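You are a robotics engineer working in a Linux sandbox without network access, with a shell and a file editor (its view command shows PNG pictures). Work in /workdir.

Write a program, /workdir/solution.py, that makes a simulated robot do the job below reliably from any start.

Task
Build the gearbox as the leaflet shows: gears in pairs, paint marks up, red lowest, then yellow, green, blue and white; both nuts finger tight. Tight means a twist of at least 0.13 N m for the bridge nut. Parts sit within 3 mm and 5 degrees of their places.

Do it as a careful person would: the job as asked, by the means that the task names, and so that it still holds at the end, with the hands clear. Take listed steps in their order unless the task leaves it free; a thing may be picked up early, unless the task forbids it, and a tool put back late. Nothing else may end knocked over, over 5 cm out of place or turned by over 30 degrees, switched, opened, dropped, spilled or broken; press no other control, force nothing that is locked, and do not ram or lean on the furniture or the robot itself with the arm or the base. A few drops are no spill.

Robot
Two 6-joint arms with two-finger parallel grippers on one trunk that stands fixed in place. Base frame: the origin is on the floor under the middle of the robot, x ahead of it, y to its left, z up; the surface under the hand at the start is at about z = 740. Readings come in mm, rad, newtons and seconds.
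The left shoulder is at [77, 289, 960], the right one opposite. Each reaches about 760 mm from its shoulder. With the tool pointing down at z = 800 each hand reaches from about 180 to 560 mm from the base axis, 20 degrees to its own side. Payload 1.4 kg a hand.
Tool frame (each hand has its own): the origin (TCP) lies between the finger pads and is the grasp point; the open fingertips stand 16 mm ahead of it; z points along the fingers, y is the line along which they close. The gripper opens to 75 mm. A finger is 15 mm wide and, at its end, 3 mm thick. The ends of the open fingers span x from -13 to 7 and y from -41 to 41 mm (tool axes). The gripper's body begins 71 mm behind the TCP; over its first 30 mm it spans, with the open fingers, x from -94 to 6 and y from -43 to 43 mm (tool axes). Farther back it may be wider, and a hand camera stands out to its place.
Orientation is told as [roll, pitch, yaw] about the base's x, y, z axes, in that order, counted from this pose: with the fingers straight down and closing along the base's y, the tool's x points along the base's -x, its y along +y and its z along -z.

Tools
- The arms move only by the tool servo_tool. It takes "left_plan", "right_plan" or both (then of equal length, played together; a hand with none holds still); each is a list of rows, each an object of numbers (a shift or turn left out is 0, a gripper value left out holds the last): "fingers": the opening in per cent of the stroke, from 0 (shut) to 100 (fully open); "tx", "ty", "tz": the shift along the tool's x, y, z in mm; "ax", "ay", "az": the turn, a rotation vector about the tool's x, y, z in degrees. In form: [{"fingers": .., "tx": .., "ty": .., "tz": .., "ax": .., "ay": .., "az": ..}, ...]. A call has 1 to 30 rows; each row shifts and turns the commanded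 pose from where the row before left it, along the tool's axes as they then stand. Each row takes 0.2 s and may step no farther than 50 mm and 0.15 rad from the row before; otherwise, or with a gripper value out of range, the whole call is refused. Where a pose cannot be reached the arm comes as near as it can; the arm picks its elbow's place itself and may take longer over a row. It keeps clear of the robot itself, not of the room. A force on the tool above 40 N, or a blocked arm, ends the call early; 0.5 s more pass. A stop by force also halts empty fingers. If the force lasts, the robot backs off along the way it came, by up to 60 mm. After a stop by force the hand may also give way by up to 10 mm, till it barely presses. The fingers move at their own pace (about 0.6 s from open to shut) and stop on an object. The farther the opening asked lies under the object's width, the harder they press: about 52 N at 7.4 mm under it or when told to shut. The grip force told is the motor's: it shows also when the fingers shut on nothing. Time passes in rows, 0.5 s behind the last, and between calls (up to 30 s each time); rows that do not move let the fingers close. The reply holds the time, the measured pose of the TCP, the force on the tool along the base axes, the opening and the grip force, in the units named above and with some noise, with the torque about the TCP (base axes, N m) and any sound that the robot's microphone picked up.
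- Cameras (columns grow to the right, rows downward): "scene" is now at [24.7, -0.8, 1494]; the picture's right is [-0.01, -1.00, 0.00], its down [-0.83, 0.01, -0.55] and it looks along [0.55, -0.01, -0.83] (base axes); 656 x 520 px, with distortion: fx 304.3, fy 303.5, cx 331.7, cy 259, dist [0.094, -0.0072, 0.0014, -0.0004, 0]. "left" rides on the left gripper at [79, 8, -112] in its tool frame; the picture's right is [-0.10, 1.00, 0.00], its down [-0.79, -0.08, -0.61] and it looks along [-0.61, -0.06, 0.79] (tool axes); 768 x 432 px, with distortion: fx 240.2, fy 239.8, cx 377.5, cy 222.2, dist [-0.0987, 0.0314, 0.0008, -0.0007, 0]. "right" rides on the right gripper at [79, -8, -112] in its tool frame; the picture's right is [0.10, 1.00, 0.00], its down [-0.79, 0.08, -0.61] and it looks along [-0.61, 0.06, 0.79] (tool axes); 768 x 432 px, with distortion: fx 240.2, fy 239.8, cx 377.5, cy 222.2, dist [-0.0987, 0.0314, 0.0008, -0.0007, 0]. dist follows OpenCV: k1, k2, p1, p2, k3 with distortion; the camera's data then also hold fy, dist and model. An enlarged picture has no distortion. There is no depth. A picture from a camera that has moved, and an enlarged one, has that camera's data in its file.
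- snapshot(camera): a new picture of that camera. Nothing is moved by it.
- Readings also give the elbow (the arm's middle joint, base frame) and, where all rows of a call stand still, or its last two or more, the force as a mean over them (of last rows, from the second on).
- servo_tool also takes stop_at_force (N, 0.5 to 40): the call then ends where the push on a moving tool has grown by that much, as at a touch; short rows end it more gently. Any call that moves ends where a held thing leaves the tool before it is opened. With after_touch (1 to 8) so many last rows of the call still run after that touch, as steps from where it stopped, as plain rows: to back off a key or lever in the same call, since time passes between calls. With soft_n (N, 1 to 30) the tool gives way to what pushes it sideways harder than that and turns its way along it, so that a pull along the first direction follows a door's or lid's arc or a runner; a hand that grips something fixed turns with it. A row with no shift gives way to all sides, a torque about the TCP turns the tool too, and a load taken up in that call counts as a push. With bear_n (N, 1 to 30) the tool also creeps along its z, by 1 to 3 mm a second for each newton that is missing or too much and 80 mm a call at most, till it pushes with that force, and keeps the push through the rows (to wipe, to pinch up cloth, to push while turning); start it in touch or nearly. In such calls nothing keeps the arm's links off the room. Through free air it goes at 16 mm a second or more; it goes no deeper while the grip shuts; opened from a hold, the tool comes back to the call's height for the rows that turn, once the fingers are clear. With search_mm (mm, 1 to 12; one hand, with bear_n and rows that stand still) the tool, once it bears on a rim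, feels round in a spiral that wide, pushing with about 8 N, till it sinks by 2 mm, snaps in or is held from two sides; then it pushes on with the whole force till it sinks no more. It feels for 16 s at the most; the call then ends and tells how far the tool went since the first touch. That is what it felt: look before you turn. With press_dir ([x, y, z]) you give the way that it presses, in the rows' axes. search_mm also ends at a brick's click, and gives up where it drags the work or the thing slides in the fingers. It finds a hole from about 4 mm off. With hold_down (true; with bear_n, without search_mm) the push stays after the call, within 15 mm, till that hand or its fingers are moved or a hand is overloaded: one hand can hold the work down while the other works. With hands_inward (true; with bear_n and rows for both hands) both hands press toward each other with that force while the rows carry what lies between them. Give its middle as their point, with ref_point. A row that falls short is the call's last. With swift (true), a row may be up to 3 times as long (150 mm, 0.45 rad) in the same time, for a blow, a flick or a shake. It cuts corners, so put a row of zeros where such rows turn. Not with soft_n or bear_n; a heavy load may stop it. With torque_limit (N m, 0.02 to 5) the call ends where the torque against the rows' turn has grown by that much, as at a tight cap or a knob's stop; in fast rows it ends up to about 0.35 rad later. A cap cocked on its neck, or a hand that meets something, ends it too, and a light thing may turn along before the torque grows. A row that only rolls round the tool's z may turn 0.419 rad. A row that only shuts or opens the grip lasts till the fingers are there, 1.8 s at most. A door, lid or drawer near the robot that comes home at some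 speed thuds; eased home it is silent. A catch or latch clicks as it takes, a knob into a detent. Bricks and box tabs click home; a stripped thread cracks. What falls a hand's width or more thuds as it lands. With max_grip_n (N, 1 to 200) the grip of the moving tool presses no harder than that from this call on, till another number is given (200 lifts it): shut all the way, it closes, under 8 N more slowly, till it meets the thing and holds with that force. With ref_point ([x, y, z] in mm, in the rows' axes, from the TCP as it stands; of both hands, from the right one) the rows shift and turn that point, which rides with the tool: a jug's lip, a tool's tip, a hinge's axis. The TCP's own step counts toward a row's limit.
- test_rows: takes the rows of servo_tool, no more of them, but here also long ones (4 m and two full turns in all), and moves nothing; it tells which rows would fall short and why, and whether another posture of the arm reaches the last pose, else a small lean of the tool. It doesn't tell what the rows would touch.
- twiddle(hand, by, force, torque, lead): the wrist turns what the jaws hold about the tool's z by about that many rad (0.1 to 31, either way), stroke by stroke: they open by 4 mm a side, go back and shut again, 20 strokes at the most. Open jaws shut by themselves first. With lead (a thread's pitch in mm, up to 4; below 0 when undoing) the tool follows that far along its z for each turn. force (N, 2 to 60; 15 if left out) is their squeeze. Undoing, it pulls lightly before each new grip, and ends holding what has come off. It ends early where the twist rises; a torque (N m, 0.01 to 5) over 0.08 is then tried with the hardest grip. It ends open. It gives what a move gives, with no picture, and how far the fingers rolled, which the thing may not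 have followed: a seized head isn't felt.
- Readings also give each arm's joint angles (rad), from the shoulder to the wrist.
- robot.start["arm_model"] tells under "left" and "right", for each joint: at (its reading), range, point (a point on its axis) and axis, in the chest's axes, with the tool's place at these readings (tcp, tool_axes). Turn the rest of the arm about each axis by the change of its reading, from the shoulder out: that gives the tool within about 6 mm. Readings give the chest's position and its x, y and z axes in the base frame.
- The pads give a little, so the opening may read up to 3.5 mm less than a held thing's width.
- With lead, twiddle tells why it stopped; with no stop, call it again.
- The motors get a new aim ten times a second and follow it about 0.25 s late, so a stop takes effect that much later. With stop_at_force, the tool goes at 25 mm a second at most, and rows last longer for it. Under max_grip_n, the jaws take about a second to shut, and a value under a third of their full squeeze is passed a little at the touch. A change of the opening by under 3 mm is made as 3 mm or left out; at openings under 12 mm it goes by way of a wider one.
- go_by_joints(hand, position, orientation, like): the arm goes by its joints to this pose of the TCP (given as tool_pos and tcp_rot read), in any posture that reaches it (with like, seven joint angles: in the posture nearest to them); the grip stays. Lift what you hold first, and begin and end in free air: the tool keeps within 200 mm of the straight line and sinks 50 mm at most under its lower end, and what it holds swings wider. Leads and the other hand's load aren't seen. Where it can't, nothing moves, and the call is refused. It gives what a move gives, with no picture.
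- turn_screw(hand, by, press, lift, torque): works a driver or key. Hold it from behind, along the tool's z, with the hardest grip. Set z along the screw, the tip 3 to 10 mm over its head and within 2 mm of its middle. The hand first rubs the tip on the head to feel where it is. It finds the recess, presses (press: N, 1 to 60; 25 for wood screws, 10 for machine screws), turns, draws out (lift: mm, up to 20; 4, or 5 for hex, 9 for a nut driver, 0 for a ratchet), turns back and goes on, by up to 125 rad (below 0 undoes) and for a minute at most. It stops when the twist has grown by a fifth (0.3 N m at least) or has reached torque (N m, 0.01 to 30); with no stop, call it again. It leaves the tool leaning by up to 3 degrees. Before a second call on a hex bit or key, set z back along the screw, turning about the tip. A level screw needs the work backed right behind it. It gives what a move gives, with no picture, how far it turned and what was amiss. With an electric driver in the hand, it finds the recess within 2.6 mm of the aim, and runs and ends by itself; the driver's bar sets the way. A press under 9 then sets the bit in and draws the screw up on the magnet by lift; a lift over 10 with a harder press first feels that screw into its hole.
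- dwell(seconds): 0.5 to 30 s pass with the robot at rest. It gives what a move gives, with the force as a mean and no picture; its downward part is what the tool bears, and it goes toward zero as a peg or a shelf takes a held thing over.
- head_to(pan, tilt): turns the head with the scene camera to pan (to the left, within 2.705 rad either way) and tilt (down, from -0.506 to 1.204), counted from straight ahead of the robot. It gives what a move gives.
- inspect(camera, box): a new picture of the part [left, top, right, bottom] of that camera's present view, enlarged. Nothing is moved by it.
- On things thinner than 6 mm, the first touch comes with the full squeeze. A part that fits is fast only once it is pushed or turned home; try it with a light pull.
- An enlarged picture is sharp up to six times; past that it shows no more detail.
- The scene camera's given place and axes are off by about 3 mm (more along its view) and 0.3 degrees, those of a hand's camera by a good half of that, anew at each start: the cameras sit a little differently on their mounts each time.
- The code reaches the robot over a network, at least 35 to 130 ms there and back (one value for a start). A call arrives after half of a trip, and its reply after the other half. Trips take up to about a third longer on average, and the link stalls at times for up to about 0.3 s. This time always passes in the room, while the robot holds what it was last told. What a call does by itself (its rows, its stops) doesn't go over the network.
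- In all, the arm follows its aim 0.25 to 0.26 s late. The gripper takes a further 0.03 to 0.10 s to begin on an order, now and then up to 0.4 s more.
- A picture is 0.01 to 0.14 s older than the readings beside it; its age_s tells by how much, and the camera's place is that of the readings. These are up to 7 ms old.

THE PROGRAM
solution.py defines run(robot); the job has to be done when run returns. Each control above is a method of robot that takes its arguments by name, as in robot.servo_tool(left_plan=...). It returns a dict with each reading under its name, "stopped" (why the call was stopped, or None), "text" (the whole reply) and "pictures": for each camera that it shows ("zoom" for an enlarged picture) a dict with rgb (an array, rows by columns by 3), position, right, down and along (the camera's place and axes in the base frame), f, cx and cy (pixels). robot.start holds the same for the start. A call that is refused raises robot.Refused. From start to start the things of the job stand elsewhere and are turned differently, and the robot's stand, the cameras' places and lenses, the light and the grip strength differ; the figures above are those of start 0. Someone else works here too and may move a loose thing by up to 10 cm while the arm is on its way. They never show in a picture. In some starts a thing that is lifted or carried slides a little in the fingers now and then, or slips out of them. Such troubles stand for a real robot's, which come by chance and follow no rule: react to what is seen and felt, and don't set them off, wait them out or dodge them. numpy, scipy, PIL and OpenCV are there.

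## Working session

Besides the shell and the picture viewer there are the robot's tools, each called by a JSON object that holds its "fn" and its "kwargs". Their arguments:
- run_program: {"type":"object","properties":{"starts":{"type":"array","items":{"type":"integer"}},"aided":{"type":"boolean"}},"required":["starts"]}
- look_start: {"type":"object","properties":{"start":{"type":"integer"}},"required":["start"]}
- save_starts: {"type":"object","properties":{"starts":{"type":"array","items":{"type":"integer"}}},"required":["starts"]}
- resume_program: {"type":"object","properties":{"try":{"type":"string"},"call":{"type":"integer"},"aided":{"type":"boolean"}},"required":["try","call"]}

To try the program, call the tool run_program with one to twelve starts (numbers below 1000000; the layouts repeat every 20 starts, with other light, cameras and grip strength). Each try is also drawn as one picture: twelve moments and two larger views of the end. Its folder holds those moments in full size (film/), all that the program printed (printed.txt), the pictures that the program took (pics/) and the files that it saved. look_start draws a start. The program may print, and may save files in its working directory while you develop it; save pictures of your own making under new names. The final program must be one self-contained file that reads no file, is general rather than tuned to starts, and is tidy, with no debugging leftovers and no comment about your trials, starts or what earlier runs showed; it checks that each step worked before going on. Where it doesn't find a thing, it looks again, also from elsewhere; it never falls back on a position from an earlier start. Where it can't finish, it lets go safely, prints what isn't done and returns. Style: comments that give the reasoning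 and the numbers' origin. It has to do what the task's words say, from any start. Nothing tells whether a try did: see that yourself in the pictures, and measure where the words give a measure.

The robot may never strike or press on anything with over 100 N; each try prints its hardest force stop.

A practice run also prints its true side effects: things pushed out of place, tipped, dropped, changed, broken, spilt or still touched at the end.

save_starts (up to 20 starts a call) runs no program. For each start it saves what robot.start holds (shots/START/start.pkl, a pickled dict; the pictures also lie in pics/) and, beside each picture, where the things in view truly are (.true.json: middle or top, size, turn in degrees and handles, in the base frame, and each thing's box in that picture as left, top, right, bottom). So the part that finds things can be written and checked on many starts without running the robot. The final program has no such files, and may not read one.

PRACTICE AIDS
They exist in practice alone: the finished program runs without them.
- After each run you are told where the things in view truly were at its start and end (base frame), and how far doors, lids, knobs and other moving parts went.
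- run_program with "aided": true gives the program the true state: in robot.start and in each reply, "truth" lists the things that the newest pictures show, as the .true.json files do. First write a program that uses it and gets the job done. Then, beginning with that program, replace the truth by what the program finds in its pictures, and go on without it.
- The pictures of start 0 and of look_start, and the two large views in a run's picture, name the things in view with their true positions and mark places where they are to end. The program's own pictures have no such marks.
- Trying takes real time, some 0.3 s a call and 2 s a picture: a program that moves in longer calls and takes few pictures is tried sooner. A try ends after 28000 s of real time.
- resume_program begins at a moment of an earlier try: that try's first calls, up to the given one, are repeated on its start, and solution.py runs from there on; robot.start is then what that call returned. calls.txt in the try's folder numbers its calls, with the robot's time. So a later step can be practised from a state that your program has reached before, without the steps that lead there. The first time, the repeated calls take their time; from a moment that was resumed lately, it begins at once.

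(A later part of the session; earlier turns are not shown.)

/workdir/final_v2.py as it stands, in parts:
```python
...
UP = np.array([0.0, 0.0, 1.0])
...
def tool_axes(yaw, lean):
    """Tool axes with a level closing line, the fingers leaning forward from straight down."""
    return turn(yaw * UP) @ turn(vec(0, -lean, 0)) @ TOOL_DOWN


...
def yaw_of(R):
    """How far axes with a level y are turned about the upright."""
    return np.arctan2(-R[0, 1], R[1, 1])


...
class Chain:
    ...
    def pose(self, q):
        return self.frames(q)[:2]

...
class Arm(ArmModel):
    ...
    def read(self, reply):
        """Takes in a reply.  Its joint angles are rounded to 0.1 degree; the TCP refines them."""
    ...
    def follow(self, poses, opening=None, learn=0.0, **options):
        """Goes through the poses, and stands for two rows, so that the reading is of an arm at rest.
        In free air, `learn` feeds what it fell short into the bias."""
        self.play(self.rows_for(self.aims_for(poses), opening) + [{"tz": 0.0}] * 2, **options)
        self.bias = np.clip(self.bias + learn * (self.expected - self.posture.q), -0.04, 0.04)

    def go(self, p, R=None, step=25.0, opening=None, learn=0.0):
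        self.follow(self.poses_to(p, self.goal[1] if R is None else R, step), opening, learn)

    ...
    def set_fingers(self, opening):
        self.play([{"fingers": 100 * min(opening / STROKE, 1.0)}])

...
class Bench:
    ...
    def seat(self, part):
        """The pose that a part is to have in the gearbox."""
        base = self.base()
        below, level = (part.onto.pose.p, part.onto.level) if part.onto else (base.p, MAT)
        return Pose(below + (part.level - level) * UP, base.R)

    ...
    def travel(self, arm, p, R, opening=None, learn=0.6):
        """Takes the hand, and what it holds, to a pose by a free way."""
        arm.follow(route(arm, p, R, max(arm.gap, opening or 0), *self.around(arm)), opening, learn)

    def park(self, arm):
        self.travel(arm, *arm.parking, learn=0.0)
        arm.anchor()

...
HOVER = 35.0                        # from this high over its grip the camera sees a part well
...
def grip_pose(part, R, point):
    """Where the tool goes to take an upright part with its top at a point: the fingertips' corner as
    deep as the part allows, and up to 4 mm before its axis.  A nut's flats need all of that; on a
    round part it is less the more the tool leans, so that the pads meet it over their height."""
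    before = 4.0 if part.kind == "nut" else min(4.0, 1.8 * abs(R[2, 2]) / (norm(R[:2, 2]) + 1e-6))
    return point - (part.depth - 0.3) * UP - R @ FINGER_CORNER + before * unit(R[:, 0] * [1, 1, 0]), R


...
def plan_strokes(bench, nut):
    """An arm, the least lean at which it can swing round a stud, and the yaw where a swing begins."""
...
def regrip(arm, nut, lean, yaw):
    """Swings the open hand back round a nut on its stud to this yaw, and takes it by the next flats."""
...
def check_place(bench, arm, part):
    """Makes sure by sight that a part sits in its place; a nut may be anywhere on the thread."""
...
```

View /workdir/m1.png

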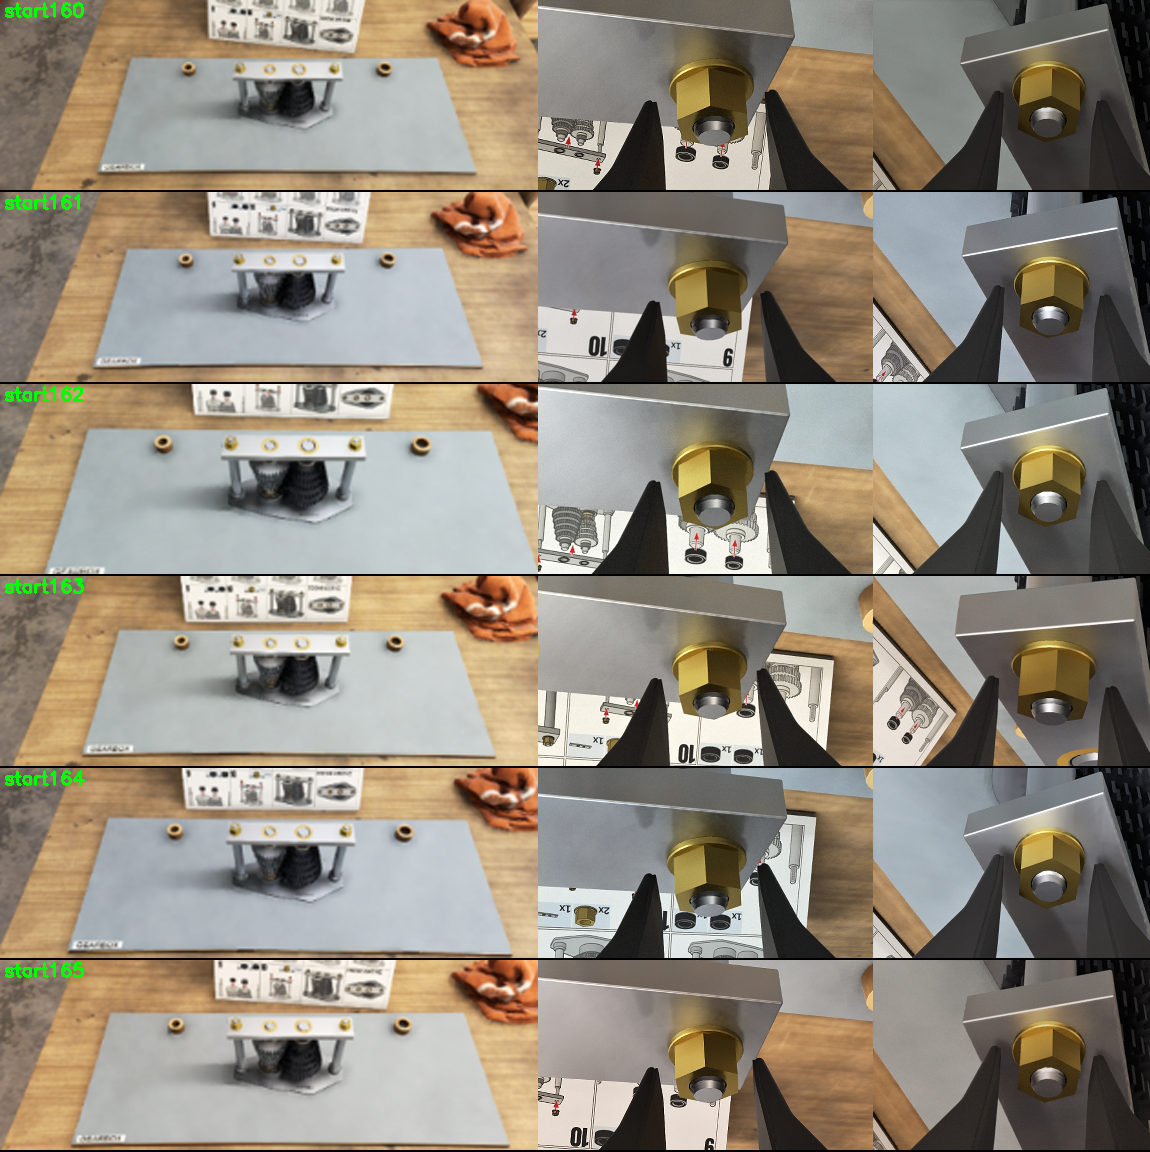

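View /workdir/m2.png

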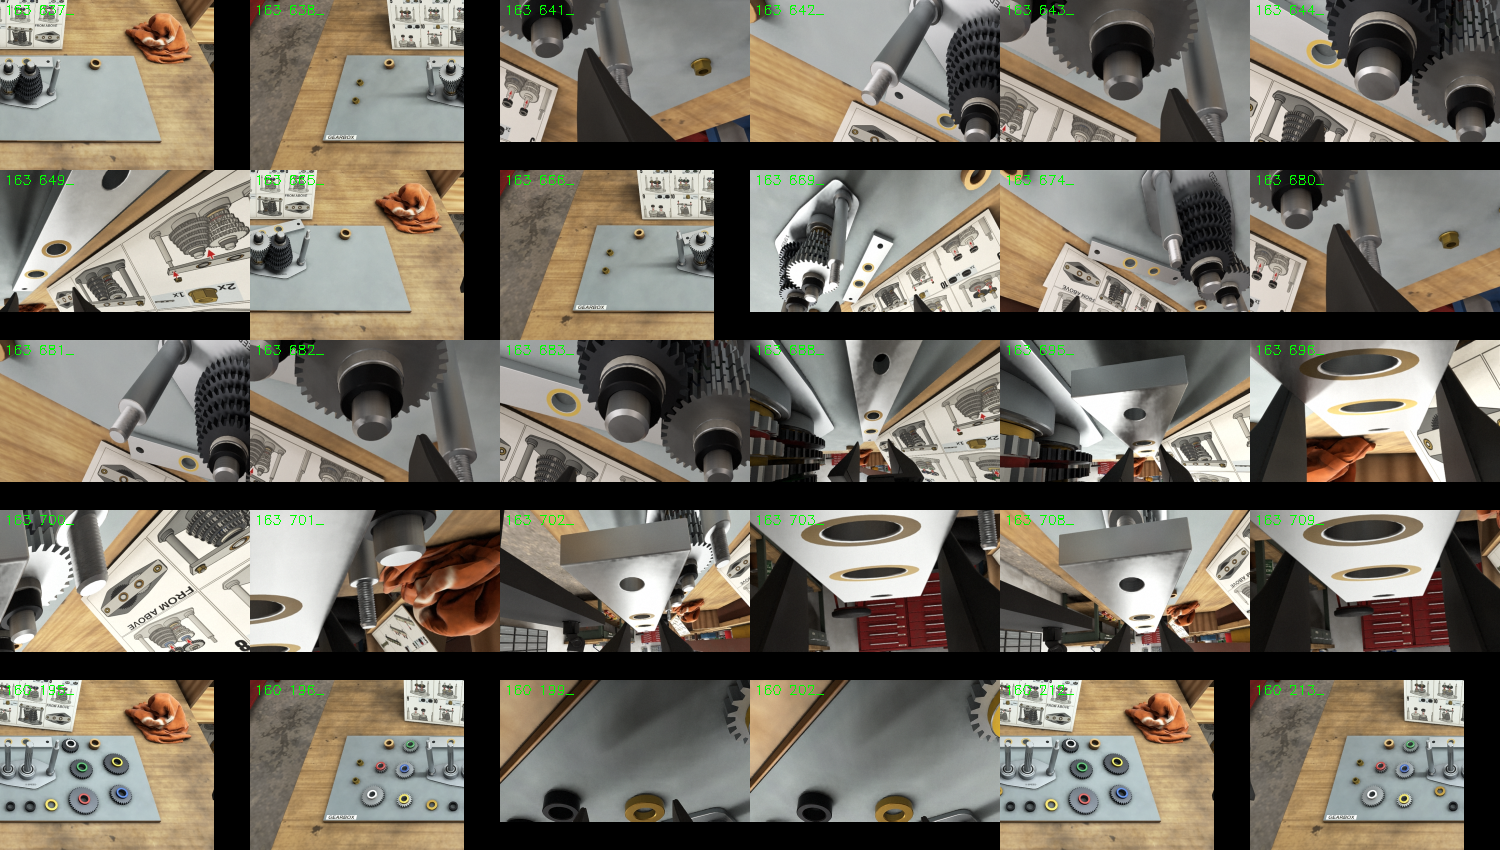

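```bash
cd /workdir && grep -n "" runs/074_start163/calls.txt | sed -n 585,625p | cut -d: -f2 | tr '\n' ';'; echo; grep head_to runs/074_start163/calls.txt | tail -6
```

```text
585 952.7 s servo_tool;586 953.9 s servo_tool;587 955.9 s servo_tool;588 957.0 s dwell;589 957.1 s inspect;590 963.1 s servo_tool;591 963.9 s go_by_joints;592 965.0 s head_to;593 965.1 s snapshot;594 965.2 s inspect;595 965.4 s inspect;596 972.0 s servo_tool;597 973.1 s dwell;598 973.2 s inspect;599 973.4 s inspect;600 973.6 s inspect;601 973.8 s inspect;602 979.6 s servo_tool;603 980.5 s go_by_joints;604 996.8 s servo_tool;605 997.9 s dwell;606 998.0 s inspect;607 1000.1 s servo_tool;608 1001.7 s servo_tool;609 1002.9 s servo_tool;610 1004.0 s dwell;611 1005.1 s dwell;612 1006.2 s dwell;613 1007.2 s servo_tool;614 1009.1 s servo_tool;615 1016.2 s servo_tool;616 1017.4 s servo_tool;617 1018.2 s go_by_joints;618 1019.0 s go_by_joints;619 1020.1 s head_to;620 1020.2 s snapshot;621 1020.3 s inspect;622 1020.4 s inspect;623 1025.9 s servo_tool;624 1027.0 s dwell;625 1027.1 s inspect;
530 868.3 s head_to
558 912.9 s head_to
592 965.0 s head_to
619 1020.1 s head_to
676 1195.0 s head_to
833 1596.7 s head_to
```

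View /workdir/runs/074_start163/pics/649_zoom.png

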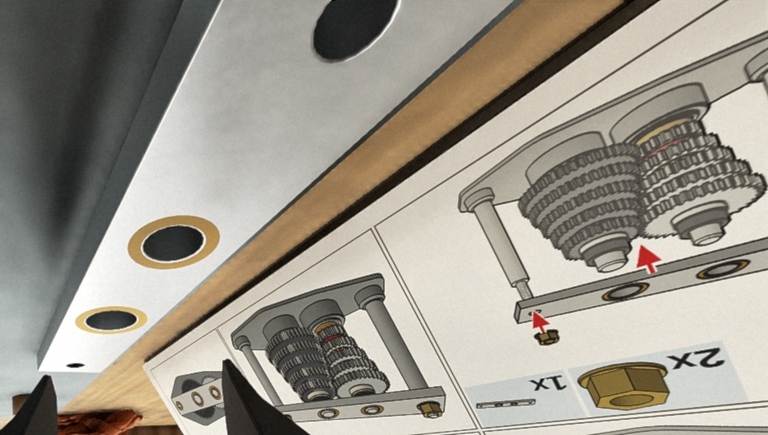

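```bash
cd /workdir && cat > solution.py <<'E'
def run(robot):
    r = robot.start
    for i in range(3):
        print({k: r[k] for k in r if k.endswith(("gap", "gripper_force", "tool_pos", "tcp_rot", "ft_force"))})
        r = robot.dwell(seconds=0.5)
    robot.snapshot(camera="left")
E
```

```text
(no output)
```

{"fn": "resume_program", "kwargs": {"try": "074_start163", "call": 609}}

```text
start 163: the program ran to its end; ended at 1006 s after 4 calls; force stops 0; side effects: gearbox bridge is still touched; picture: runs/075_start163/film.png
truly, at the start (base frame, mm): thin gear shaft middle [590.0, 225.0, 829.0], turned -90.0 degrees; small thrust collar middle [360.0, 65.0, 756.0], turned -90.0 degrees; red marked bright gear middle [495.0, 240.0, 761.0], turned -90.0 degrees; yellow marked bright gear middle [375.0, 150.0, 761.0], turned -90.0 degrees; green marked bright gear middle [585.0, 150.0, 761.0], turned -90.0 degrees; blue marked bright gear middle [485.0, 160.0, 761.0], turned -90.0 degrees; white marked bright gear middle [390.0, 250.0, 761.0], turned -90.0 degrees; small shaft sleeve middle [355.0, 0.0, 758.0], turned -90.0 degrees; thick gear shaft middle [590.0, -295.0, 829.0], turned -90.0 degrees; large thrust collar middle [360.0, -125.0, 756.0], turned -90.0 degrees; red marked dark gear middle [375.0, -225.0, 761.0], turned -90.0 degrees; yellow marked dark gear middle [510.0, -355.0, 761.0], turned -90.0 degrees; green marked dark gear middle [490.0, -235.0, 761.0], turned -90.0 degrees; blue marked dark gear middle [395.0, -345.0, 761.0], turned -90.0 degrees; white marked dark gear middle [587.0, -210.0, 761.0], turned -90.0 degrees; large shaft sleeve middle [355.0, -60.0, 758.0], turned -90.0 degrees
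truly, at the end (base frame, mm): thin gear shaft middle [475.0, 8.0, 834.0], turned -118.0 degrees; small thrust collar middle [475.0, 8.0, 786.0], turned -59.0 degrees; red marked bright gear middle [475.0, 8.0, 799.0], turned -89.0 degrees; yellow marked bright gear middle [475.0, 8.0, 818.0], turned -71.0 degrees; green marked bright gear middle [474.0, 8.0, 837.0], turned -81.0 degrees; blue marked bright gear middle [475.0, 8.0, 856.0], turned -136.0 degrees; white marked bright gear middle [474.0, 8.0, 875.0], turned -102.0 degrees; small shaft sleeve middle [475.0, 8.0, 891.0], turned -52.0 degrees; thick gear shaft middle [475.0, -54.0, 834.0], turned -61.0 degrees; large thrust collar middle [475.0, -54.0, 786.0], turned -60.0 degrees; red marked dark gear middle [475.0, -54.0, 799.0], turned -73.0 degrees; yellow marked dark gear middle [475.0, -54.0, 818.0], turned -25.0 degrees; green marked dark gear middle [475.0, -54.0, 837.0], turned -40.0 degrees; blue marked dark gear middle [475.0, -54.0, 856.0], turned -53.0 degrees; white marked dark gear middle [475.0, -54.0, 875.0], turned -55.0 degrees; large shaft sleeve middle [475.0, -54.0, 891.0], turned -69.0 degrees
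{'left_tool_pos': [608.6, -24.3, 775.6], 'left_tcp_rot': [0.033, -0.806, -1.166], 'left_ft_force': [-1.3, 2.2, 2.8], 'left_finger_gap': 0.0, 'left_gripper_force': 45.4, 'right_tool_pos': [269.7, -450.2, 999.0], 'right_tcp_rot': [0.003, -0.288, -0.004], 'right_ft_force': [2.0, -1.0, 1.4], 'right_finger_gap': 75.0, 'right_gripper_force': 0.0}
{'left_tool_pos': [608.6, -24.4, 775.5], 'left_tcp_rot': [0.033, -0.806, -1.166], 'left_ft_force': [-2.2, 2.4, 2.6], 'left_finger_gap': 0.0, 'left_gripper_force': 45.7, 'right_tool_pos': [269.6, -450.2, 999.0], 'right_tcp_rot': [0.003, -0.288, -0.004], 'right_ft_force': [2.3, -1.1, 1.1], 'right_finger_gap': 75.0, 'right_gripper_force': 0.1}
{'left_tool_pos': [608.6, -24.5, 775.5], 'left_tcp_rot': [0.033, -0.806, -1.168], 'left_ft_force': [-3.4, 1.7, 3.9], 'left_finger_gap': 0.0, 'left_gripper_force': 45.4, 'right_tool_pos': [269.6, -450.2, 999.0], 'right_tcp_rot': [0.003, -0.288, -0.004], 'right_ft_force': [2.0, -1.1, 1.7], 'right_finger_gap': 75.0, 'right_gripper_force': 0.0}
```

```bash
cd /workdir && cp final_v2.py solution.py && ls runs | tail -2 && ls runs/$(ls runs | tail -1)/pics | tail
```

```text
074_start165
075_start163
665_left.json
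665_left.png
```

View /workdir/runs/075_start163/pics/665_left.png

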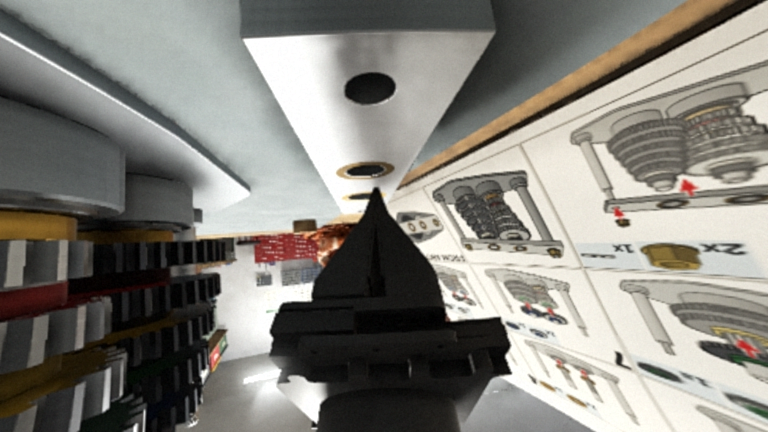

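```bash
cd /workdir && cmp solution.py final_v2.py && echo restored; grep -n "def pick" -A28 src/65_handling.py | head -50
```

```text
restored
165:def pick(bench, arm, part, grip, lift, width=None, opening=None):
166-    """Looks at a part from close by, takes it and lifts it; `grip` gives the tool's pose for it."""
167-    width = width or part.width
168-    opening = opening or min(width + 16, STROKE)
169-    bench.travel(arm, *column(grip(part.pose), [HOVER])[0], opening=opening)
170-    tilt, enough = (0.012, 0.4) if part.stands() else (0.03, 0.25)
171-    prior = Pose(part.pose.p, part.pose.R, (5, 5, 2.4), tilt, 0.04)
172-    poses = column(grip(sight(arm, part, prior, enough=enough)), (10, 0))
173-    if clearance(arm, poses, opening, bench.cylinders(part), bend=0.55) < -4:
174-        raise Trouble(f"the hand has no room to take the {part.name} where it now is")
175-    p, R = poses[1]
176-    arm.go(*poses[0], step=8, learn=0.6)
177-    arm.go(p, step=4)
178-    if arm.p[2] > p[2] + 1:
179-        arm.go(p - 0.5 * UP, learn=0.6)
180-    st(arm, 'at')  # DEV
181-    if arm.p[2] > p[2] + 0.6 * part.depth:
182-        raise Trouble(f"the fingers do not get down beside the {part.name}")
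183-    close_on(arm, part, width)
184-    pose = part.pose.seen_from(p, R) if part.overturned() else as_gripped(part, part.pose.seen_from(arm.p, arm.R))
185-    arm.held, arm.posture.load = Held(part, pose, arm.gap, pose.moved(p, R)), part.mass
186-    arm.go(ways_up(arm, [lift])[0], step=8, learn=0.3)
187-    if not part.overturned():
188-        check_hold(arm)
189-
190-
191-def vantage(bench, arm, point, R, sights):
192-    """The tool pose, as near as may be to that which holds the part at this point, from which the
193-    camera sees all of the points in `sights` past the part."""
```

```bash
cd /workdir && tail -45 runs/070_start140/solution.py; cat runs/070_start140/printed.txt | cut -c1-160 | tail -30; tail -22 runs/074_start165/calls.txt | tr '\n' ';'; echo; grep -n "go_by_joints" runs/074_start165/calls.txt | tail -4
```

```text
    target=Pose(vec(*xy,z)-R@part.centre,R);others=b.cylinders(part)
    B,A=b.arms if xy[1]>0 else b.arms[::-1]
    lean=0.55;width,grips=waist_grips(part)
    for merit,grip in sorted(ranked(B,target,grips,width,others),key=lambda o:-o[0]-6*o[1][1][2,2])[:12]:
        if found:=meetings(b,B,A,part,grip,width,lean): break
    pose,top=found[0]
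    pick(b,A,part,upright_grip(part,approach(A,part,lean,others)[1]),45)
    b.travel(A,*fixed(top)(pose));A.settle(1)
    p,R=fixed(grip)(pose);d=A.p+A.R@A.held.pose.p-pose.p;p=p+d
    b.travel(B,p-60*R[:,2],R,opening=min(width+16,75));B.go(p-20*R[:,2],learn=.6,step=8);B.go(p,step=4,learn=.6);B.settle(1)
    B.set_fingers(0);note('reverse',B.gap,width)
    B.held,A.held=Held(part,Pose(pose.p+d,pose.R).seen_from(p,R),B.gap),None
    for arm,load in ((B,part.mass),(A,0.)): arm.posture.load=load;arm.go(*arm.goal)
    A.set_fingers(part.width+14);A.go(*column(A.goal,[70],pose.axis)[0],step=8);b.park(A)
    set_down(b,B,target);b.park(B);part.forget()
    note('LAID',[(x['name'],x['centre'],x['tilt']) for x in truth_of(b.robot) if x.get('tilt',0)>2 and x['centre'][2]<830])
def tip(b,part,xy,first,last,z,yaw=0.0):
    """dev: takes a standing part, tips it over by the wrist and lets it fall from low down"""
    arm=b.arms[int(xy[1]<0)];room,Rp=approach(arm,part,first,b.cylinders(part))
    pick(b,arm,part,upright_grip(part,Rp),lift=45)
    where=vec(*xy,z);R=tool_axes(arm.bearing_of(where)+yaw,last);note('tip',room,clearance(arm,[(where,R)],40,b.cylinders(part)))
    b.travel(arm,where+30*UP,R);arm.go(where,R,step=5)
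    arm.held=None;arm.posture.load=0.0;part.forget()
    arm.set_fingers(arm.gap+16);arm.go(arm.p+60*UP);b.park(arm)
    note('DROPPED',[(x['name'],x['centre'],x['tilt']) for x in truth_of(b.robot) if x.get('tilt',0)>2 and x['centre'][2]<830])

def run(robot):
    b=resume(robot,'/workdir/runs/069_start140/cp1493.pkl')
    for a in b.arms: a.anchor()
    for nut in b.kit.nuts:
        arm,lean,yaw=plan_strokes(b,nut)
        nut.pose=b.seat(nut);nut.placed=True
        R=tool_axes(yaw-0.5,lean)
        b.travel(arm,*grip_pose(nut,R,nut.pose.p+20*UP),opening=nut.width+10)
        check_place(b,arm,nut)
        arm.go(*grip_pose(nut,R,nut.pose.p),step=5,learn=0.6)
        for way,limit in ((1,0.13),(1,0.2),(-1,0.13),(-1,0.2),(-1,0.27),(-1,0.35),(-1,0.45),(-1,0.45)):
            regrip(arm,nut,lean,yaw-0.6)
            before=np.degrees(yaw_of(nut.pose.R));first=yaw_of(arm.goal[1]);why=None
            try: arm.follow([grip_pose(nut,tool_axes(first-way*a,lean),nut.pose.p) for a in np.arange(1,17)*0.03],torque_limit=limit)
            except Trouble as t: why=str(t)[20:75]
            note('TEST',nut.name,way,limit,'nut before %.1f'%before,'hand %.1f'%np.degrees(first-yaw_of(arm.R)),why)
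            arm.set_fingers(nut.width+10)
            if not why: break
        arm.go(arm.goal[0]+HOVER*UP,step=10);b.park(arm)
1050 2105.9 s servo_tool;1051 2111.9 s servo_tool;1052 2113.0 s dwell;1053 2113.2 s inspect;1054 2114.3 s servo_tool;1055 2123.0 s servo_tool;1056 2123.8 s servo_tool;1057 2129.7 s servo_tool;1058 2130.8 s dwell;1059 2130.9 s inspect;1060 2132.1 s servo_tool;1061 2133.5 s servo_tool;1062 2134.5 s servo_tool;1063 2135.8 s servo_tool;1064 2136.9 s dwell;1065 2137.0 s inspect;1066 2138.2 s servo_tool;1067 2143.0 s servo_tool;1068 2143.8 s servo_tool;1069 2145.9 s servo_tool;1070 2151.1 s servo_tool;1071 2152.0 s go_by_joints;
896:896 1717.3 s go_by_joints
917:917 1755.2 s go_by_joints
944:944 1797.2 s go_by_joints
1071:1071 2152.0 s go_by_joints
```

```bash
cd /workdir && python3 - <<'E'
s=open('final_v2.py').read()
s+='''    b = bench
    for nut in b.kit.nuts:
        arm,lean,yaw=plan_strokes(b,nut)
        nut.pose=b.seat(nut);nut.placed=True
        R=tool_axes(yaw-0.5,lean)
        b.travel(arm,*grip_pose(nut,R,nut.pose.p+20*UP),opening=nut.width+10)
        check_place(b,arm,nut)
        arm.go(*grip_pose(nut,R,nut.pose.p),step=5,learn=0.6)
        for way,limit in ((1,0.13),(1,0.2),(-1,0.13),(-1,0.17),(-1,0.17)):
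            regrip(arm,nut,lean,yaw-0.6)
            before=np.degrees(yaw_of(nut.pose.R));first=yaw_of(arm.goal[1]);why=None
            try: arm.follow([grip_pose(nut,tool_axes(first-way*a,lean),nut.pose.p) for a in np.arange(1,17)*0.03],torque_limit=limit)
            except Trouble as t: why='torque stop' if 'torque' in str(t) else str(t)[20:75]
            print('TEST',nut.name[11:16],way,limit,'nut before %.1f'%(before%60),'hand %.1f'%np.degrees(first-yaw_of(arm.R)),why)
            arm.set_fingers(nut.width+10)
            if not why: break
        arm.go(arm.goal[0]+HOVER*UP,step=10);b.park(arm)
'''
open('solution.py','w').write(s)
E
python3 -c "import solution"
```

```text
(no output)
```

{"fn": "run_program", "kwargs": {"starts": [166,167]}}

```text
start 166: the program ran to its end; ended at 2041 s after 1074 calls; force stops 0; side effects: none; picture: runs/076_start166/film.png
truly, at the start (base frame, mm): thin gear shaft middle [590.0, 225.0, 829.0], turned -90.0 degrees; small thrust collar middle [360.0, 65.0, 756.0], turned -90.0 degrees; red marked bright gear middle [495.0, 240.0, 761.0], turned -90.0 degrees; yellow marked bright gear middle [375.0, 150.0, 761.0], turned -90.0 degrees; green marked bright gear middle [585.0, 150.0, 761.0], turned -90.0 degrees; blue marked bright gear middle [485.0, 160.0, 761.0], turned -90.0 degrees; white marked bright gear middle [390.0, 250.0, 761.0], turned -90.0 degrees; small shaft sleeve middle [355.0, 0.0, 758.0], turned -90.0 degrees; thick gear shaft middle [590.0, -295.0, 829.0], turned -90.0 degrees; large thrust collar middle [360.0, -125.0, 756.0], turned -90.0 degrees; red marked dark gear middle [375.0, -225.0, 761.0], turned -90.0 degrees; yellow marked dark gear middle [510.0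, -355.0, 761.0], turned -90.0 degrees; green marked dark gear middle [490.0, -235.0, 761.0], turned -90.0 degrees; blue marked dark gear middle [395.0, -345.0, 761.0], turned -90.0 degrees; white marked dark gear middle [587.0, -210.0, 761.0], turned -90.0 degrees; large shaft sleeve middle [355.0, -60.0, 758.0], turned -90.0 degrees
truly, at the end (base frame, mm): thin gear shaft middle [475.0, 8.0, 834.0], turned -118.0 degrees; small thrust collar middle [476.0, 7.0, 786.0], turned -115.0 degrees; red marked bright gear middle [475.0, 8.0, 799.0], turned -89.0 degrees; yellow marked bright gear middle [475.0, 7.0, 818.0], turned -42.0 degrees; green marked bright gear middle [475.0, 7.0, 837.0], turned -81.0 degrees; blue marked bright gear middle [476.0, 7.0, 856.0], turned -79.0 degrees; white marked bright gear middle [475.0, 7.0, 875.0], turned -117.0 degrees; small shaft sleeve middle [476.0, 8.0, 891.0], turned -80.0 degrees; thick gear shaft middle [475.0, -54.0, 834.0], turned -60.0 degrees; large thrust collar middle [475.0, -55.0, 786.0], turned -61.0 degrees; red marked dark gear middle [475.0, -54.0, 799.0], turned -44.0 degrees; yellow marked dark gear middle [475.0, -54.0, 818.0], turned -81.0 degrees; green marked dark gear middle [475.0, -54.0, 837.0], turned -40.0 degrees; blue marked dark gear middle [475.0, -54.0, 856.0], turned -23.0 degrees; white marked dark gear middle [476.0, -55.0, 875.0], turned -41.0 degrees; large shaft sleeve middle [475.0, -55.0, 891.0], turned -127.0 degrees
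The gearbox is built, and both nuts are tight.
TEST thin  1 0.13 nut before 10.3 hand 0.4 torque stop
TEST thin  1 0.2 nut before 9.8 hand 0.8 torque stop
TEST thin  -1 0.13 nut before 9.8 hand -0.6 torque stop
TEST thin  -1 0.17 nut before 10.2 hand -27.1 None
TEST thick 1 0.13 nut before 1.2 hand 0.5 torque stop
TEST thick 1 0.2 nut before 1.0 hand 0.5 torque stop
TEST thick -1 0.13 nut before 0.9 hand -0.5 torque stop
TEST thick -1 0.17 nut before 1.4 hand -1.0 torque stop
TEST thick -1 0.17 nut before 1.7 hand -0.8 torque stop

start 167: the program ran to its end; ended at 2000 s after 1031 calls; force stops 0; side effects: none; picture: runs/076_start167/film.png
truly, at the start (base frame, mm): thin gear shaft middle [590.0, 225.0, 829.0], turned -90.0 degrees; small thrust collar middle [360.0, 65.0, 756.0], turned -90.0 degrees; red marked bright gear middle [495.0, 240.0, 761.0], turned -90.0 degrees; yellow marked bright gear middle [375.0, 150.0, 761.0], turned -90.0 degrees; green marked bright gear middle [585.0, 150.0, 761.0], turned -90.0 degrees; blue marked bright gear middle [485.0, 160.0, 761.0], turned -90.0 degrees; white marked bright gear middle [390.0, 250.0, 761.0], turned -90.0 degrees; small shaft sleeve middle [355.0, 0.0, 758.0], turned -90.0 degrees; thick gear shaft middle [590.0, -295.0, 829.0], turned -90.0 degrees; large thrust collar middle [360.0, -125.0, 756.0], turned -90.0 degrees; red marked dark gear middle [375.0, -225.0, 761.0], turned -90.0 degrees; yellow marked dark gear middle [510.0, -355.0, 761.0], turned -90.0 degrees; green marked dark gear middle [490.0, -235.0, 761.0], turned -90.0 degrees; blue marked dark gear middle [395.0, -345.0, 761.0], turned -90.0 degrees; white marked dark gear middle [587.0, -210.0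, 761.0], turned -90.0 degrees; large shaft sleeve middle [355.0, -60.0, 758.0], turned -90.0 degrees
truly, at the end (base frame, mm): thin gear shaft middle [475.0, 8.0, 834.0], turned -117.0 degrees; small thrust collar middle [476.0, 8.0, 786.0], turned -59.0 degrees; red marked bright gear middle [476.0, 8.0, 799.0], turned -88.0 degrees; yellow marked bright gear middle [476.0, 8.0, 818.0], turned -71.0 degrees; green marked bright gear middle [475.0, 8.0, 837.0], turned -81.0 degrees; blue marked bright gear middle [475.0, 7.0, 856.0], turned -136.0 degrees; white marked bright gear middle [475.0, 8.0, 875.0], turned -88.0 degrees; small shaft sleeve middle [476.0, 8.0, 891.0], turned -38.0 degrees; thick gear shaft middle [475.0, -54.0, 834.0], turned -60.0 degrees; large thrust collar middle [475.0, -54.0, 786.0], turned -90.0 degrees; red marked dark gear middle [475.0, -54.0, 799.0], turned -102.0 degrees; yellow marked dark gear middle [475.0, -54.0, 818.0], turned -24.0 degrees; green marked dark gear middle [475.0, -54.0, 837.0], turned -40.0 degrees; blue marked dark gear middle [475.0, -54.0, 856.0], turned -23.0 degrees; white marked dark gear middle [475.0, -54.0, 875.0], turned -40.0 degrees; large shaft sleeve middle [475.0, -55.0, 891.0], turned -128.0 degrees
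The gearbox is built, and both nuts are tight.
TEST thin  1 0.13 nut before 8.0 hand 0.5 torque stop
TEST thin  1 0.2 nut before 8.1 hand 1.1 torque stop
TEST thin  -1 0.13 nut before 8.0 hand -0.6 torque stop
TEST thin  -1 0.17 nut before 8.8 hand -1.2 torque stop
TEST thin  -1 0.17 nut before 9.2 hand -1.1 torque stop
TEST thick 1 0.13 nut before 1.5 hand 0.4 torque stop
TEST thick 1 0.2 nut before 1.5 hand 0.8 torque stop
TEST thick -1 0.13 nut before 1.2 hand -0.1 torque stop
TEST thick -1 0.17 nut before 1.6 hand -0.9 torque stop
TEST thick -1 0.17 nut before 2.1 hand -0.9 torque stop
```

```bash
cd /workdir && cp final_v2.py solution.py
```

```text
(no output)
```

```bash
cd /workdir && cmp solution.py final_v2.py && echo "final file in place" && grep -c TEST solution.py
```

```text
final file in place
0
```

{"fn": "run_program", "kwargs": {"starts": [168,169,170,171,172,173]}}

```text
start 168: the program ran to its end; ended at 2149 s after 1097 calls; force stops 0; side effects: none; picture: runs/077_start168/film.png
truly, at the start (base frame, mm): thin gear shaft middle [590.0, 225.0, 829.0], turned -90.0 degrees; small thrust collar middle [360.0, 65.0, 756.0], turned -90.0 degrees; red marked bright gear middle [495.0, 240.0, 761.0], turned -90.0 degrees; yellow marked bright gear middle [375.0, 150.0, 761.0], turned -90.0 degrees; green marked bright gear middle [585.0, 150.0, 761.0], turned -90.0 degrees; blue marked bright gear middle [485.0, 160.0, 761.0], turned -90.0 degrees; white marked bright gear middle [390.0, 250.0, 761.0], turned -90.0 degrees; small shaft sleeve middle [355.0, 0.0, 758.0], turned -90.0 degrees; thick gear shaft middle [590.0, -295.0, 829.0], turned -90.0 degrees; large thrust collar middle [360.0, -125.0, 756.0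], turned -90.0 degrees; red marked dark gear middle [375.0, -225.0, 761.0], turned -90.0 degrees; yellow marked dark gear middle [510.0, -355.0, 761.0], turned -90.0 degrees; green marked dark gear middle [490.0, -235.0, 761.0], turned -90.0 degrees; blue marked dark gear middle [395.0, -345.0, 761.0], turned -90.0 degrees; white marked dark gear middle [587.0, -210.0, 761.0], turned -90.0 degrees; large shaft sleeve middle [355.0, -60.0, 758.0], turned -90.0 degrees
truly, at the end (base frame, mm): thin gear shaft middle [475.0, 8.0, 834.0], turned -118.0 degrees; small thrust collar middle [476.0, 8.0, 786.0], turned -40.0 degrees; red marked bright gear middle [476.0, 8.0, 799.0], turned -68.0 degrees; yellow marked bright gear middle [475.0, 8.0, 818.0], turned -71.0 degrees; green marked bright gear middle [476.0, 8.0, 837.0], turned -67.0 degrees; blue marked bright gear middle [476.0, 8.0, 856.0], turned -78.0 degrees; white marked bright gear middle [476.0, 8.0, 875.0], turned -131.0 degrees; small shaft sleeve middle [475.0, 8.0, 891.0], turned -65.0 degrees; thick gear shaft middle [475.0, -54.0, 834.0], turned -60.0 degrees; large thrust collar middle [475.0, -54.0, 786.0], turned -61.0 degrees; red marked dark gear middle [475.0, -54.0, 799.0], turned -33.0 degrees; yellow marked dark gear middle [476.0, -54.0, 818.0], turned -67.0 degrees; green marked dark gear middle [475.0, -54.0, 837.0], turned -39.0 degrees; blue marked dark gear middle [475.0, -54.0, 856.0], turned -23.0 degrees; white marked dark gear middle [475.0, -54.0, 875.0], turned -41.0 degrees; large shaft sleeve middle [475.0, -54.0, 891.0], turned -56.0 degrees
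thin collar: the left arm was stopped: stopped in row 6 (left hand): the held thing left the tool; the commanded pose is now the measured one
red bright gear: the left arm was stopped: stopped in row 6 (left hand): the held thing left the tool; the commanded pose is now the measured one
red bright gear: the red bright gear is not to be seen where it should be
red dark gear: the right arm was stopped: stopped in row 6 (right hand): the held thing left the tool; the commanded pose is now the measured one
yellow bright gear: the left arm was stopped: stopped in row 6 (left hand): the held thing left the tool; the commanded pose is now the measured one
The gearbox is built, and both nuts are tight.

start 169: the program ran to its end; ended at 2032 s after 1036 calls; force stops 0; side effects: none; picture: runs/077_start169/film.png
truly, at the start (base frame, mm): thin gear shaft middle [590.0, 225.0, 829.0], turned -90.0 degrees; small thrust collar middle [360.0, 65.0, 756.0], turned -90.0 degrees; red marked bright gear middle [495.0, 240.0, 761.0], turned -90.0 degrees; yellow marked bright gear middle [375.0, 150.0, 761.0], turned -90.0 degrees; green marked bright gear middle [585.0, 150.0, 761.0], turned -90.0 degrees; blue marked bright gear middle [485.0, 160.0, 761.0], turned -90.0 degrees; white marked bright gear middle [390.0, 250.0, 761.0], turned -90.0 degrees; small shaft sleeve middle [355.0, 0.0, 758.0], turned -90.0 degrees; thick gear shaft middle [590.0, -295.0, 829.0], turned -90.0 degrees; large thrust collar middle [360.0, -125.0, 756.0], turned -90.0 degrees; red marked dark gear middle [375.0, -225.0, 761.0], turned -90.0 degrees; yellow marked dark gear middle [510.0, -355.0, 761.0], turned -90.0 degrees; green marked dark gear middle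 [490.0, -235.0, 761.0], turned -90.0 degrees; blue marked dark gear middle [395.0, -345.0, 761.0], turned -90.0 degrees; white marked dark gear middle [587.0, -210.0, 761.0], turned -90.0 degrees; large shaft sleeve middle [355.0, -60.0, 758.0], turned -90.0 degrees
truly, at the end (base frame, mm): thin gear shaft middle [476.0, 8.0, 834.0], turned -117.0 degrees; small thrust collar middle [475.0, 8.0, 786.0], turned -116.0 degrees; red marked bright gear middle [475.0, 8.0, 799.0], turned -133.0 degrees; yellow marked bright gear middle [475.0, 8.0, 818.0], turned -115.0 degrees; green marked bright gear middle [475.0, 8.0, 837.0], turned -125.0 degrees; blue marked bright gear middle [476.0, 8.0, 856.0], turned -122.0 degrees; white marked bright gear middle [476.0, 8.0, 875.0], turned -133.0 degrees; small shaft sleeve middle [476.0, 8.0, 891.0], turned -79.0 degrees; thick gear shaft middle [475.0, -54.0, 834.0], turned -60.0 degrees; large thrust collar middle [475.0, -54.0, 786.0], turned -105.0 degrees; red marked dark gear middle [475.0, -54.0, 799.0], turned -44.0 degrees; yellow marked dark gear middle [475.0, -54.0, 818.0], turned -81.0 degrees; green marked dark gear middle [475.0, -54.0, 837.0], turned -39.0 degrees; blue marked dark gear middle [475.0, -54.0, 856.0], turned -21.0 degrees; white marked dark gear middle [475.0, -54.0, 875.0], turned -40.0 degrees; large shaft sleeve middle [475.0, -54.0, 891.0], turned -128.0 degrees
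The gearbox is built, and both nuts are tight.

start 170: the program ran to its end; ended at 1876 s after 986 calls; force stops 0; side effects: none; picture: runs/077_start170/film.png
truly, at the start (base frame, mm): thin gear shaft middle [590.0, 225.0, 829.0], turned -90.0 degrees; small thrust collar middle [360.0, 65.0, 756.0], turned -90.0 degrees; red marked bright gear middle [495.0, 240.0, 761.0], turned -90.0 degrees; yellow marked bright gear middle [375.0, 150.0, 761.0], turned -90.0 degrees; green marked bright gear middle [585.0, 150.0, 761.0], turned -90.0 degrees; blue marked bright gear middle [485.0, 160.0, 761.0], turned -90.0 degrees; white marked bright gear middle [390.0, 250.0, 761.0], turned -90.0 degrees; small shaft sleeve middle [355.0, 0.0, 758.0], turned -90.0 degrees; thick gear shaft middle [590.0, -295.0, 829.0], turned -90.0 degrees; large thrust collar middle [360.0, -125.0, 756.0], turned -90.0 degrees; red marked dark gear middle [375.0, -225.0, 761.0], turned -90.0 degrees; yellow marked dark gear middle [510.0, -355.0, 761.0], turned -90.0 degrees; green marked dark gear middle [490.0, -235.0, 761.0], turned -90.0 degrees; blue marked dark gear middle [395.0, -345.0, 761.0], turned -90.0 degrees; white marked dark gear middle [587.0, -210.0, 761.0], turned -90.0 degrees; large shaft sleeve middle [355.0, -60.0, 758.0], turned -90.0 degrees
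truly, at the end (base frame, mm): thin gear shaft middle [476.0, 8.0, 834.0], turned -117.0 degrees; small thrust collar middle [476.0, 8.0, 786.0], turned -59.0 degrees; red marked bright gear middle [476.0, 8.0, 799.0], turned -90.0 degrees; yellow marked bright gear middle [476.0, 8.0, 818.0], turned -72.0 degrees; green marked bright gear middle [476.0, 8.0, 837.0], turned -81.0 degrees; blue marked bright gear middle [475.0, 8.0, 856.0], turned -79.0 degrees; white marked bright gear middle [475.0, 8.0, 875.0], turned -89.0 degrees; small shaft sleeve middle [475.0, 8.0, 891.0], turned -157.0 degrees; thick gear shaft middle [475.0, -54.0, 834.0], turned -60.0 degrees; large thrust collar middle [475.0, -54.0, 786.0], turned -105.0 degrees; red marked dark gear middle [475.0, -54.0, 799.0], turned -102.0 degrees; yellow marked dark gear middle [475.0, -54.0, 818.0], turned -24.0 degrees; green marked dark gear middle [475.0, -54.0, 837.0], turned -39.0 degrees; blue marked dark gear middle [476.0, -54.0, 856.0], turned -22.0 degrees; white marked dark gear middle [475.0, -54.0, 875.0], turned -41.0 degrees; large shaft sleeve middle [475.0, -54.0, 891.0], turned -156.0 degrees
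The gearbox is built, and both nuts are tight.

start 171: the program ran to its end; ended at 1970 s after 1001 calls; force stops 0; side effects: none; picture: runs/077_start171/film.png
truly, at the start (base frame, mm): thin gear shaft middle [590.0, 225.0, 829.0], turned -90.0 degrees; small thrust collar middle [360.0, 65.0, 756.0], turned -90.0 degrees; red marked bright gear middle [495.0, 240.0, 761.0], turned -90.0 degrees; yellow marked bright gear middle [375.0, 150.0, 761.0], turned -90.0 degrees; green marked bright gear middle [585.0, 150.0, 761.0], turned -90.0 degrees; blue marked bright gear middle [485.0, 160.0, 761.0], turned -90.0 degrees; white marked bright gear middle [390.0, 250.0, 761.0], turned -90.0 degrees; small shaft sleeve middle [355.0, 0.0, 758.0], turned -90.0 degrees; thick gear shaft middle [590.0, -295.0, 829.0], turned -90.0 degrees; large thrust collar middle [360.0, -125.0, 756.0], turned -90.0 degrees; red marked dark gear middle [375.0, -225.0, 761.0], turned -90.0 degrees; yellow marked dark gear middle [510.0, -355.0, 761.0], turned -90.0 degrees; green marked dark gear middle [490.0, -235.0, 761.0], turned -90.0 degrees; blue marked dark gear middle [395.0, -345.0, 761.0], turned -90.0 degrees; white marked dark gear middle [587.0, -210.0, 761.0], turned -90.0 degrees; large shaft sleeve middle [355.0, -60.0, 758.0], turned -90.0 degrees
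truly, at the end (base frame, mm): thin gear shaft middle [476.0, 8.0, 834.0], turned -117.0 degrees; small thrust collar middle [475.0, 8.0, 786.0], turned -102.0 degrees; red marked bright gear middle [476.0, 8.0, 799.0], turned -89.0 degrees; yellow marked bright gear middle [476.0, 8.0, 818.0], turned -72.0 degrees; green marked bright gear middle [476.0, 8.0, 837.0], turned -82.0 degrees; blue marked bright gear middle [476.0, 7.0, 856.0], turned -79.0 degrees; white marked bright gear middle [475.0, 7.0, 875.0], turned -146.0 degrees; small shaft sleeve middle [475.0, 8.0, 891.0], turned -37.0 degrees; thick gear shaft middle [475.0, -54.0, 834.0], turned -60.0 degrees; large thrust collar middle [475.0, -54.0, 786.0], turned -61.0 degrees; red marked dark gear middle [475.0, -54.0, 799.0], turned -44.0 degrees; yellow marked dark gear middle [476.0, -54.0, 818.0], turned -24.0 degrees; green marked dark gear middle [475.0, -55.0, 837.0], turned -40.0 degrees; blue marked dark gear middle [475.0, -54.0, 856.0], turned -8.0 degrees; white marked dark gear middle [475.0, -54.0, 875.0], turned -26.0 degrees; large shaft sleeve middle [475.0, -54.0, 891.0], turned 139.0 degrees
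thick sleeve: the right arm was stopped: stopped in row 6 (right hand): the held thing left the tool; the commanded pose is now the measured one
The gearbox is built, and both nuts are tight.

start 172: the program ran to its end; ended at 1985 s after 1024 calls; force stops 0; side effects: none; picture: runs/077_start172/film.png
truly, at the start (base frame, mm): thin gear shaft middle [590.0, 225.0, 829.0], turned -90.0 degrees; small thrust collar middle [360.0, 65.0, 756.0], turned -90.0 degrees; red marked bright gear middle [495.0, 240.0, 761.0], turned -90.0 degrees; yellow marked bright gear middle [375.0, 150.0, 761.0], turned -90.0 degrees; green marked bright gear middle [585.0, 150.0, 761.0], turned -90.0 degrees; blue marked bright gear middle [485.0, 160.0, 761.0], turned -90.0 degrees; white marked bright gear middle [390.0, 250.0, 761.0], turned -90.0 degrees; small shaft sleeve middle [355.0, 0.0, 758.0], turned -90.0 degrees; thick gear shaft middle [590.0, -295.0, 829.0], turned -90.0 degrees; large thrust collar middle [360.0, -125.0, 756.0], turned -90.0 degrees; red marked dark gear middle [375.0, -225.0, 761.0], turned -90.0 degrees; yellow marked dark gear middle [510.0, -355.0, 761.0], turned -90.0 degrees; green marked dark gear middle [490.0, -235.0, 761.0], turned -90.0 degrees; blue marked dark gear middle [395.0, -345.0, 761.0], turned -90.0 degrees; white marked dark gear middle [587.0, -210.0, 761.0], turned -90.0 degrees; large shaft sleeve middle [355.0, -60.0, 758.0], turned -90.0 degrees
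truly, at the end (base frame, mm): thin gear shaft middle [476.0, 8.0, 834.0], turned -117.0 degrees; small thrust collar middle [476.0, 8.0, 786.0], turned -60.0 degrees; red marked bright gear middle [476.0, 8.0, 799.0], turned -88.0 degrees; yellow marked bright gear middle [476.0, 8.0, 818.0], turned -71.0 degrees; green marked bright gear middle [475.0, 8.0, 837.0], turned -80.0 degrees; blue marked bright gear middle [476.0, 8.0, 856.0], turned -79.0 degrees; white marked bright gear middle [475.0, 8.0, 875.0], turned -102.0 degrees; small shaft sleeve middle [476.0, 8.0, 891.0], turned -80.0 degrees; thick gear shaft middle [475.0, -54.0, 834.0], turned -59.0 degrees; large thrust collar middle [475.0, -54.0, 786.0], turned -105.0 degrees; red marked dark gear middle [475.0, -54.0, 799.0], turned -44.0 degrees; yellow marked dark gear middle [476.0, -54.0, 818.0], turned -81.0 degrees; green marked dark gear middle [475.0, -54.0, 837.0], turned -39.0 degrees; blue marked dark gear middle [475.0, -54.0, 856.0], turned -22.0 degrees; white marked dark gear middle [475.0, -54.0, 875.0], turned -40.0 degrees; large shaft sleeve middle [475.0, -54.0, 891.0], turned -171.0 degrees
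nut by the thick shaft: the nut by the thick shaft is not to be seen where it should be
The gearbox is built, and both nuts are tight.

start 173: the program ran to its end; ended at 1908 s after 970 calls; force stops 0; side effects: none; picture: runs/077_start173/film.png
truly, at the start (base frame, mm): thin gear shaft middle [590.0, 225.0, 829.0], turned -90.0 degrees; small thrust collar middle [360.0, 65.0, 756.0], turned -90.0 degrees; red marked bright gear middle [495.0, 240.0, 761.0], turned -90.0 degrees; yellow marked bright gear middle [375.0, 150.0, 761.0], turned -90.0 degrees; green marked bright gear middle [585.0, 150.0, 761.0], turned -90.0 degrees; blue marked bright gear middle [485.0, 160.0, 761.0], turned -90.0 degrees; white marked bright gear middle [390.0, 250.0, 761.0], turned -90.0 degrees; small shaft sleeve middle [355.0, 0.0, 758.0], turned -90.0 degrees; thick gear shaft middle [590.0, -295.0, 829.0], turned -90.0 degrees; large thrust collar middle [360.0, -125.0, 756.0], turned -90.0 degrees; red marked dark gear middle [375.0, -225.0, 761.0], turned -90.0 degrees; yellow marked dark gear middle [510.0, -355.0, 761.0], turned -90.0 degrees; green marked dark gear middle [490.0, -235.0, 761.0], turned -90.0 degrees; blue marked dark gear middle [395.0, -345.0, 761.0], turned -90.0 degrees; white marked dark gear middle [587.0, -210.0, 761.0], turned -90.0 degrees; large shaft sleeve middle [355.0, -60.0, 758.0], turned -90.0 degrees
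truly, at the end (base frame, mm): thin gear shaft middle [475.0, 8.0, 834.0], turned -117.0 degrees; small thrust collar middle [475.0, 8.0, 786.0], turned -102.0 degrees; red marked bright gear middle [475.0, 8.0, 799.0], turned -89.0 degrees; yellow marked bright gear middle [475.0, 8.0, 818.0], turned -71.0 degrees; green marked bright gear middle [475.0, 8.0, 837.0], turned -66.0 degrees; blue marked bright gear middle [475.0, 7.0, 856.0], turned -79.0 degrees; white marked bright gear middle [475.0, 7.0, 875.0], turned -74.0 degrees; small shaft sleeve middle [475.0, 8.0, 891.0], turned -37.0 degrees; thick gear shaft middle [475.0, -54.0, 834.0], turned -61.0 degrees; large thrust collar middle [475.0, -55.0, 786.0], turned -61.0 degrees; red marked dark gear middle [475.0, -55.0, 799.0], turned -87.0 degrees; yellow marked dark gear middle [475.0, -54.0, 818.0], turned -68.0 degrees; green marked dark gear middle [475.0, -54.0, 837.0], turned -40.0 degrees; blue marked dark gear middle [475.0, -54.0, 856.0], turned -25.0 degrees; white marked dark gear middle [475.0, -54.0, 875.0], turned -55.0 degrees; large shaft sleeve middle [475.0, -54.0, 891.0], turned -41.0 degrees
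The gearbox is built, and both nuts are tight.
```

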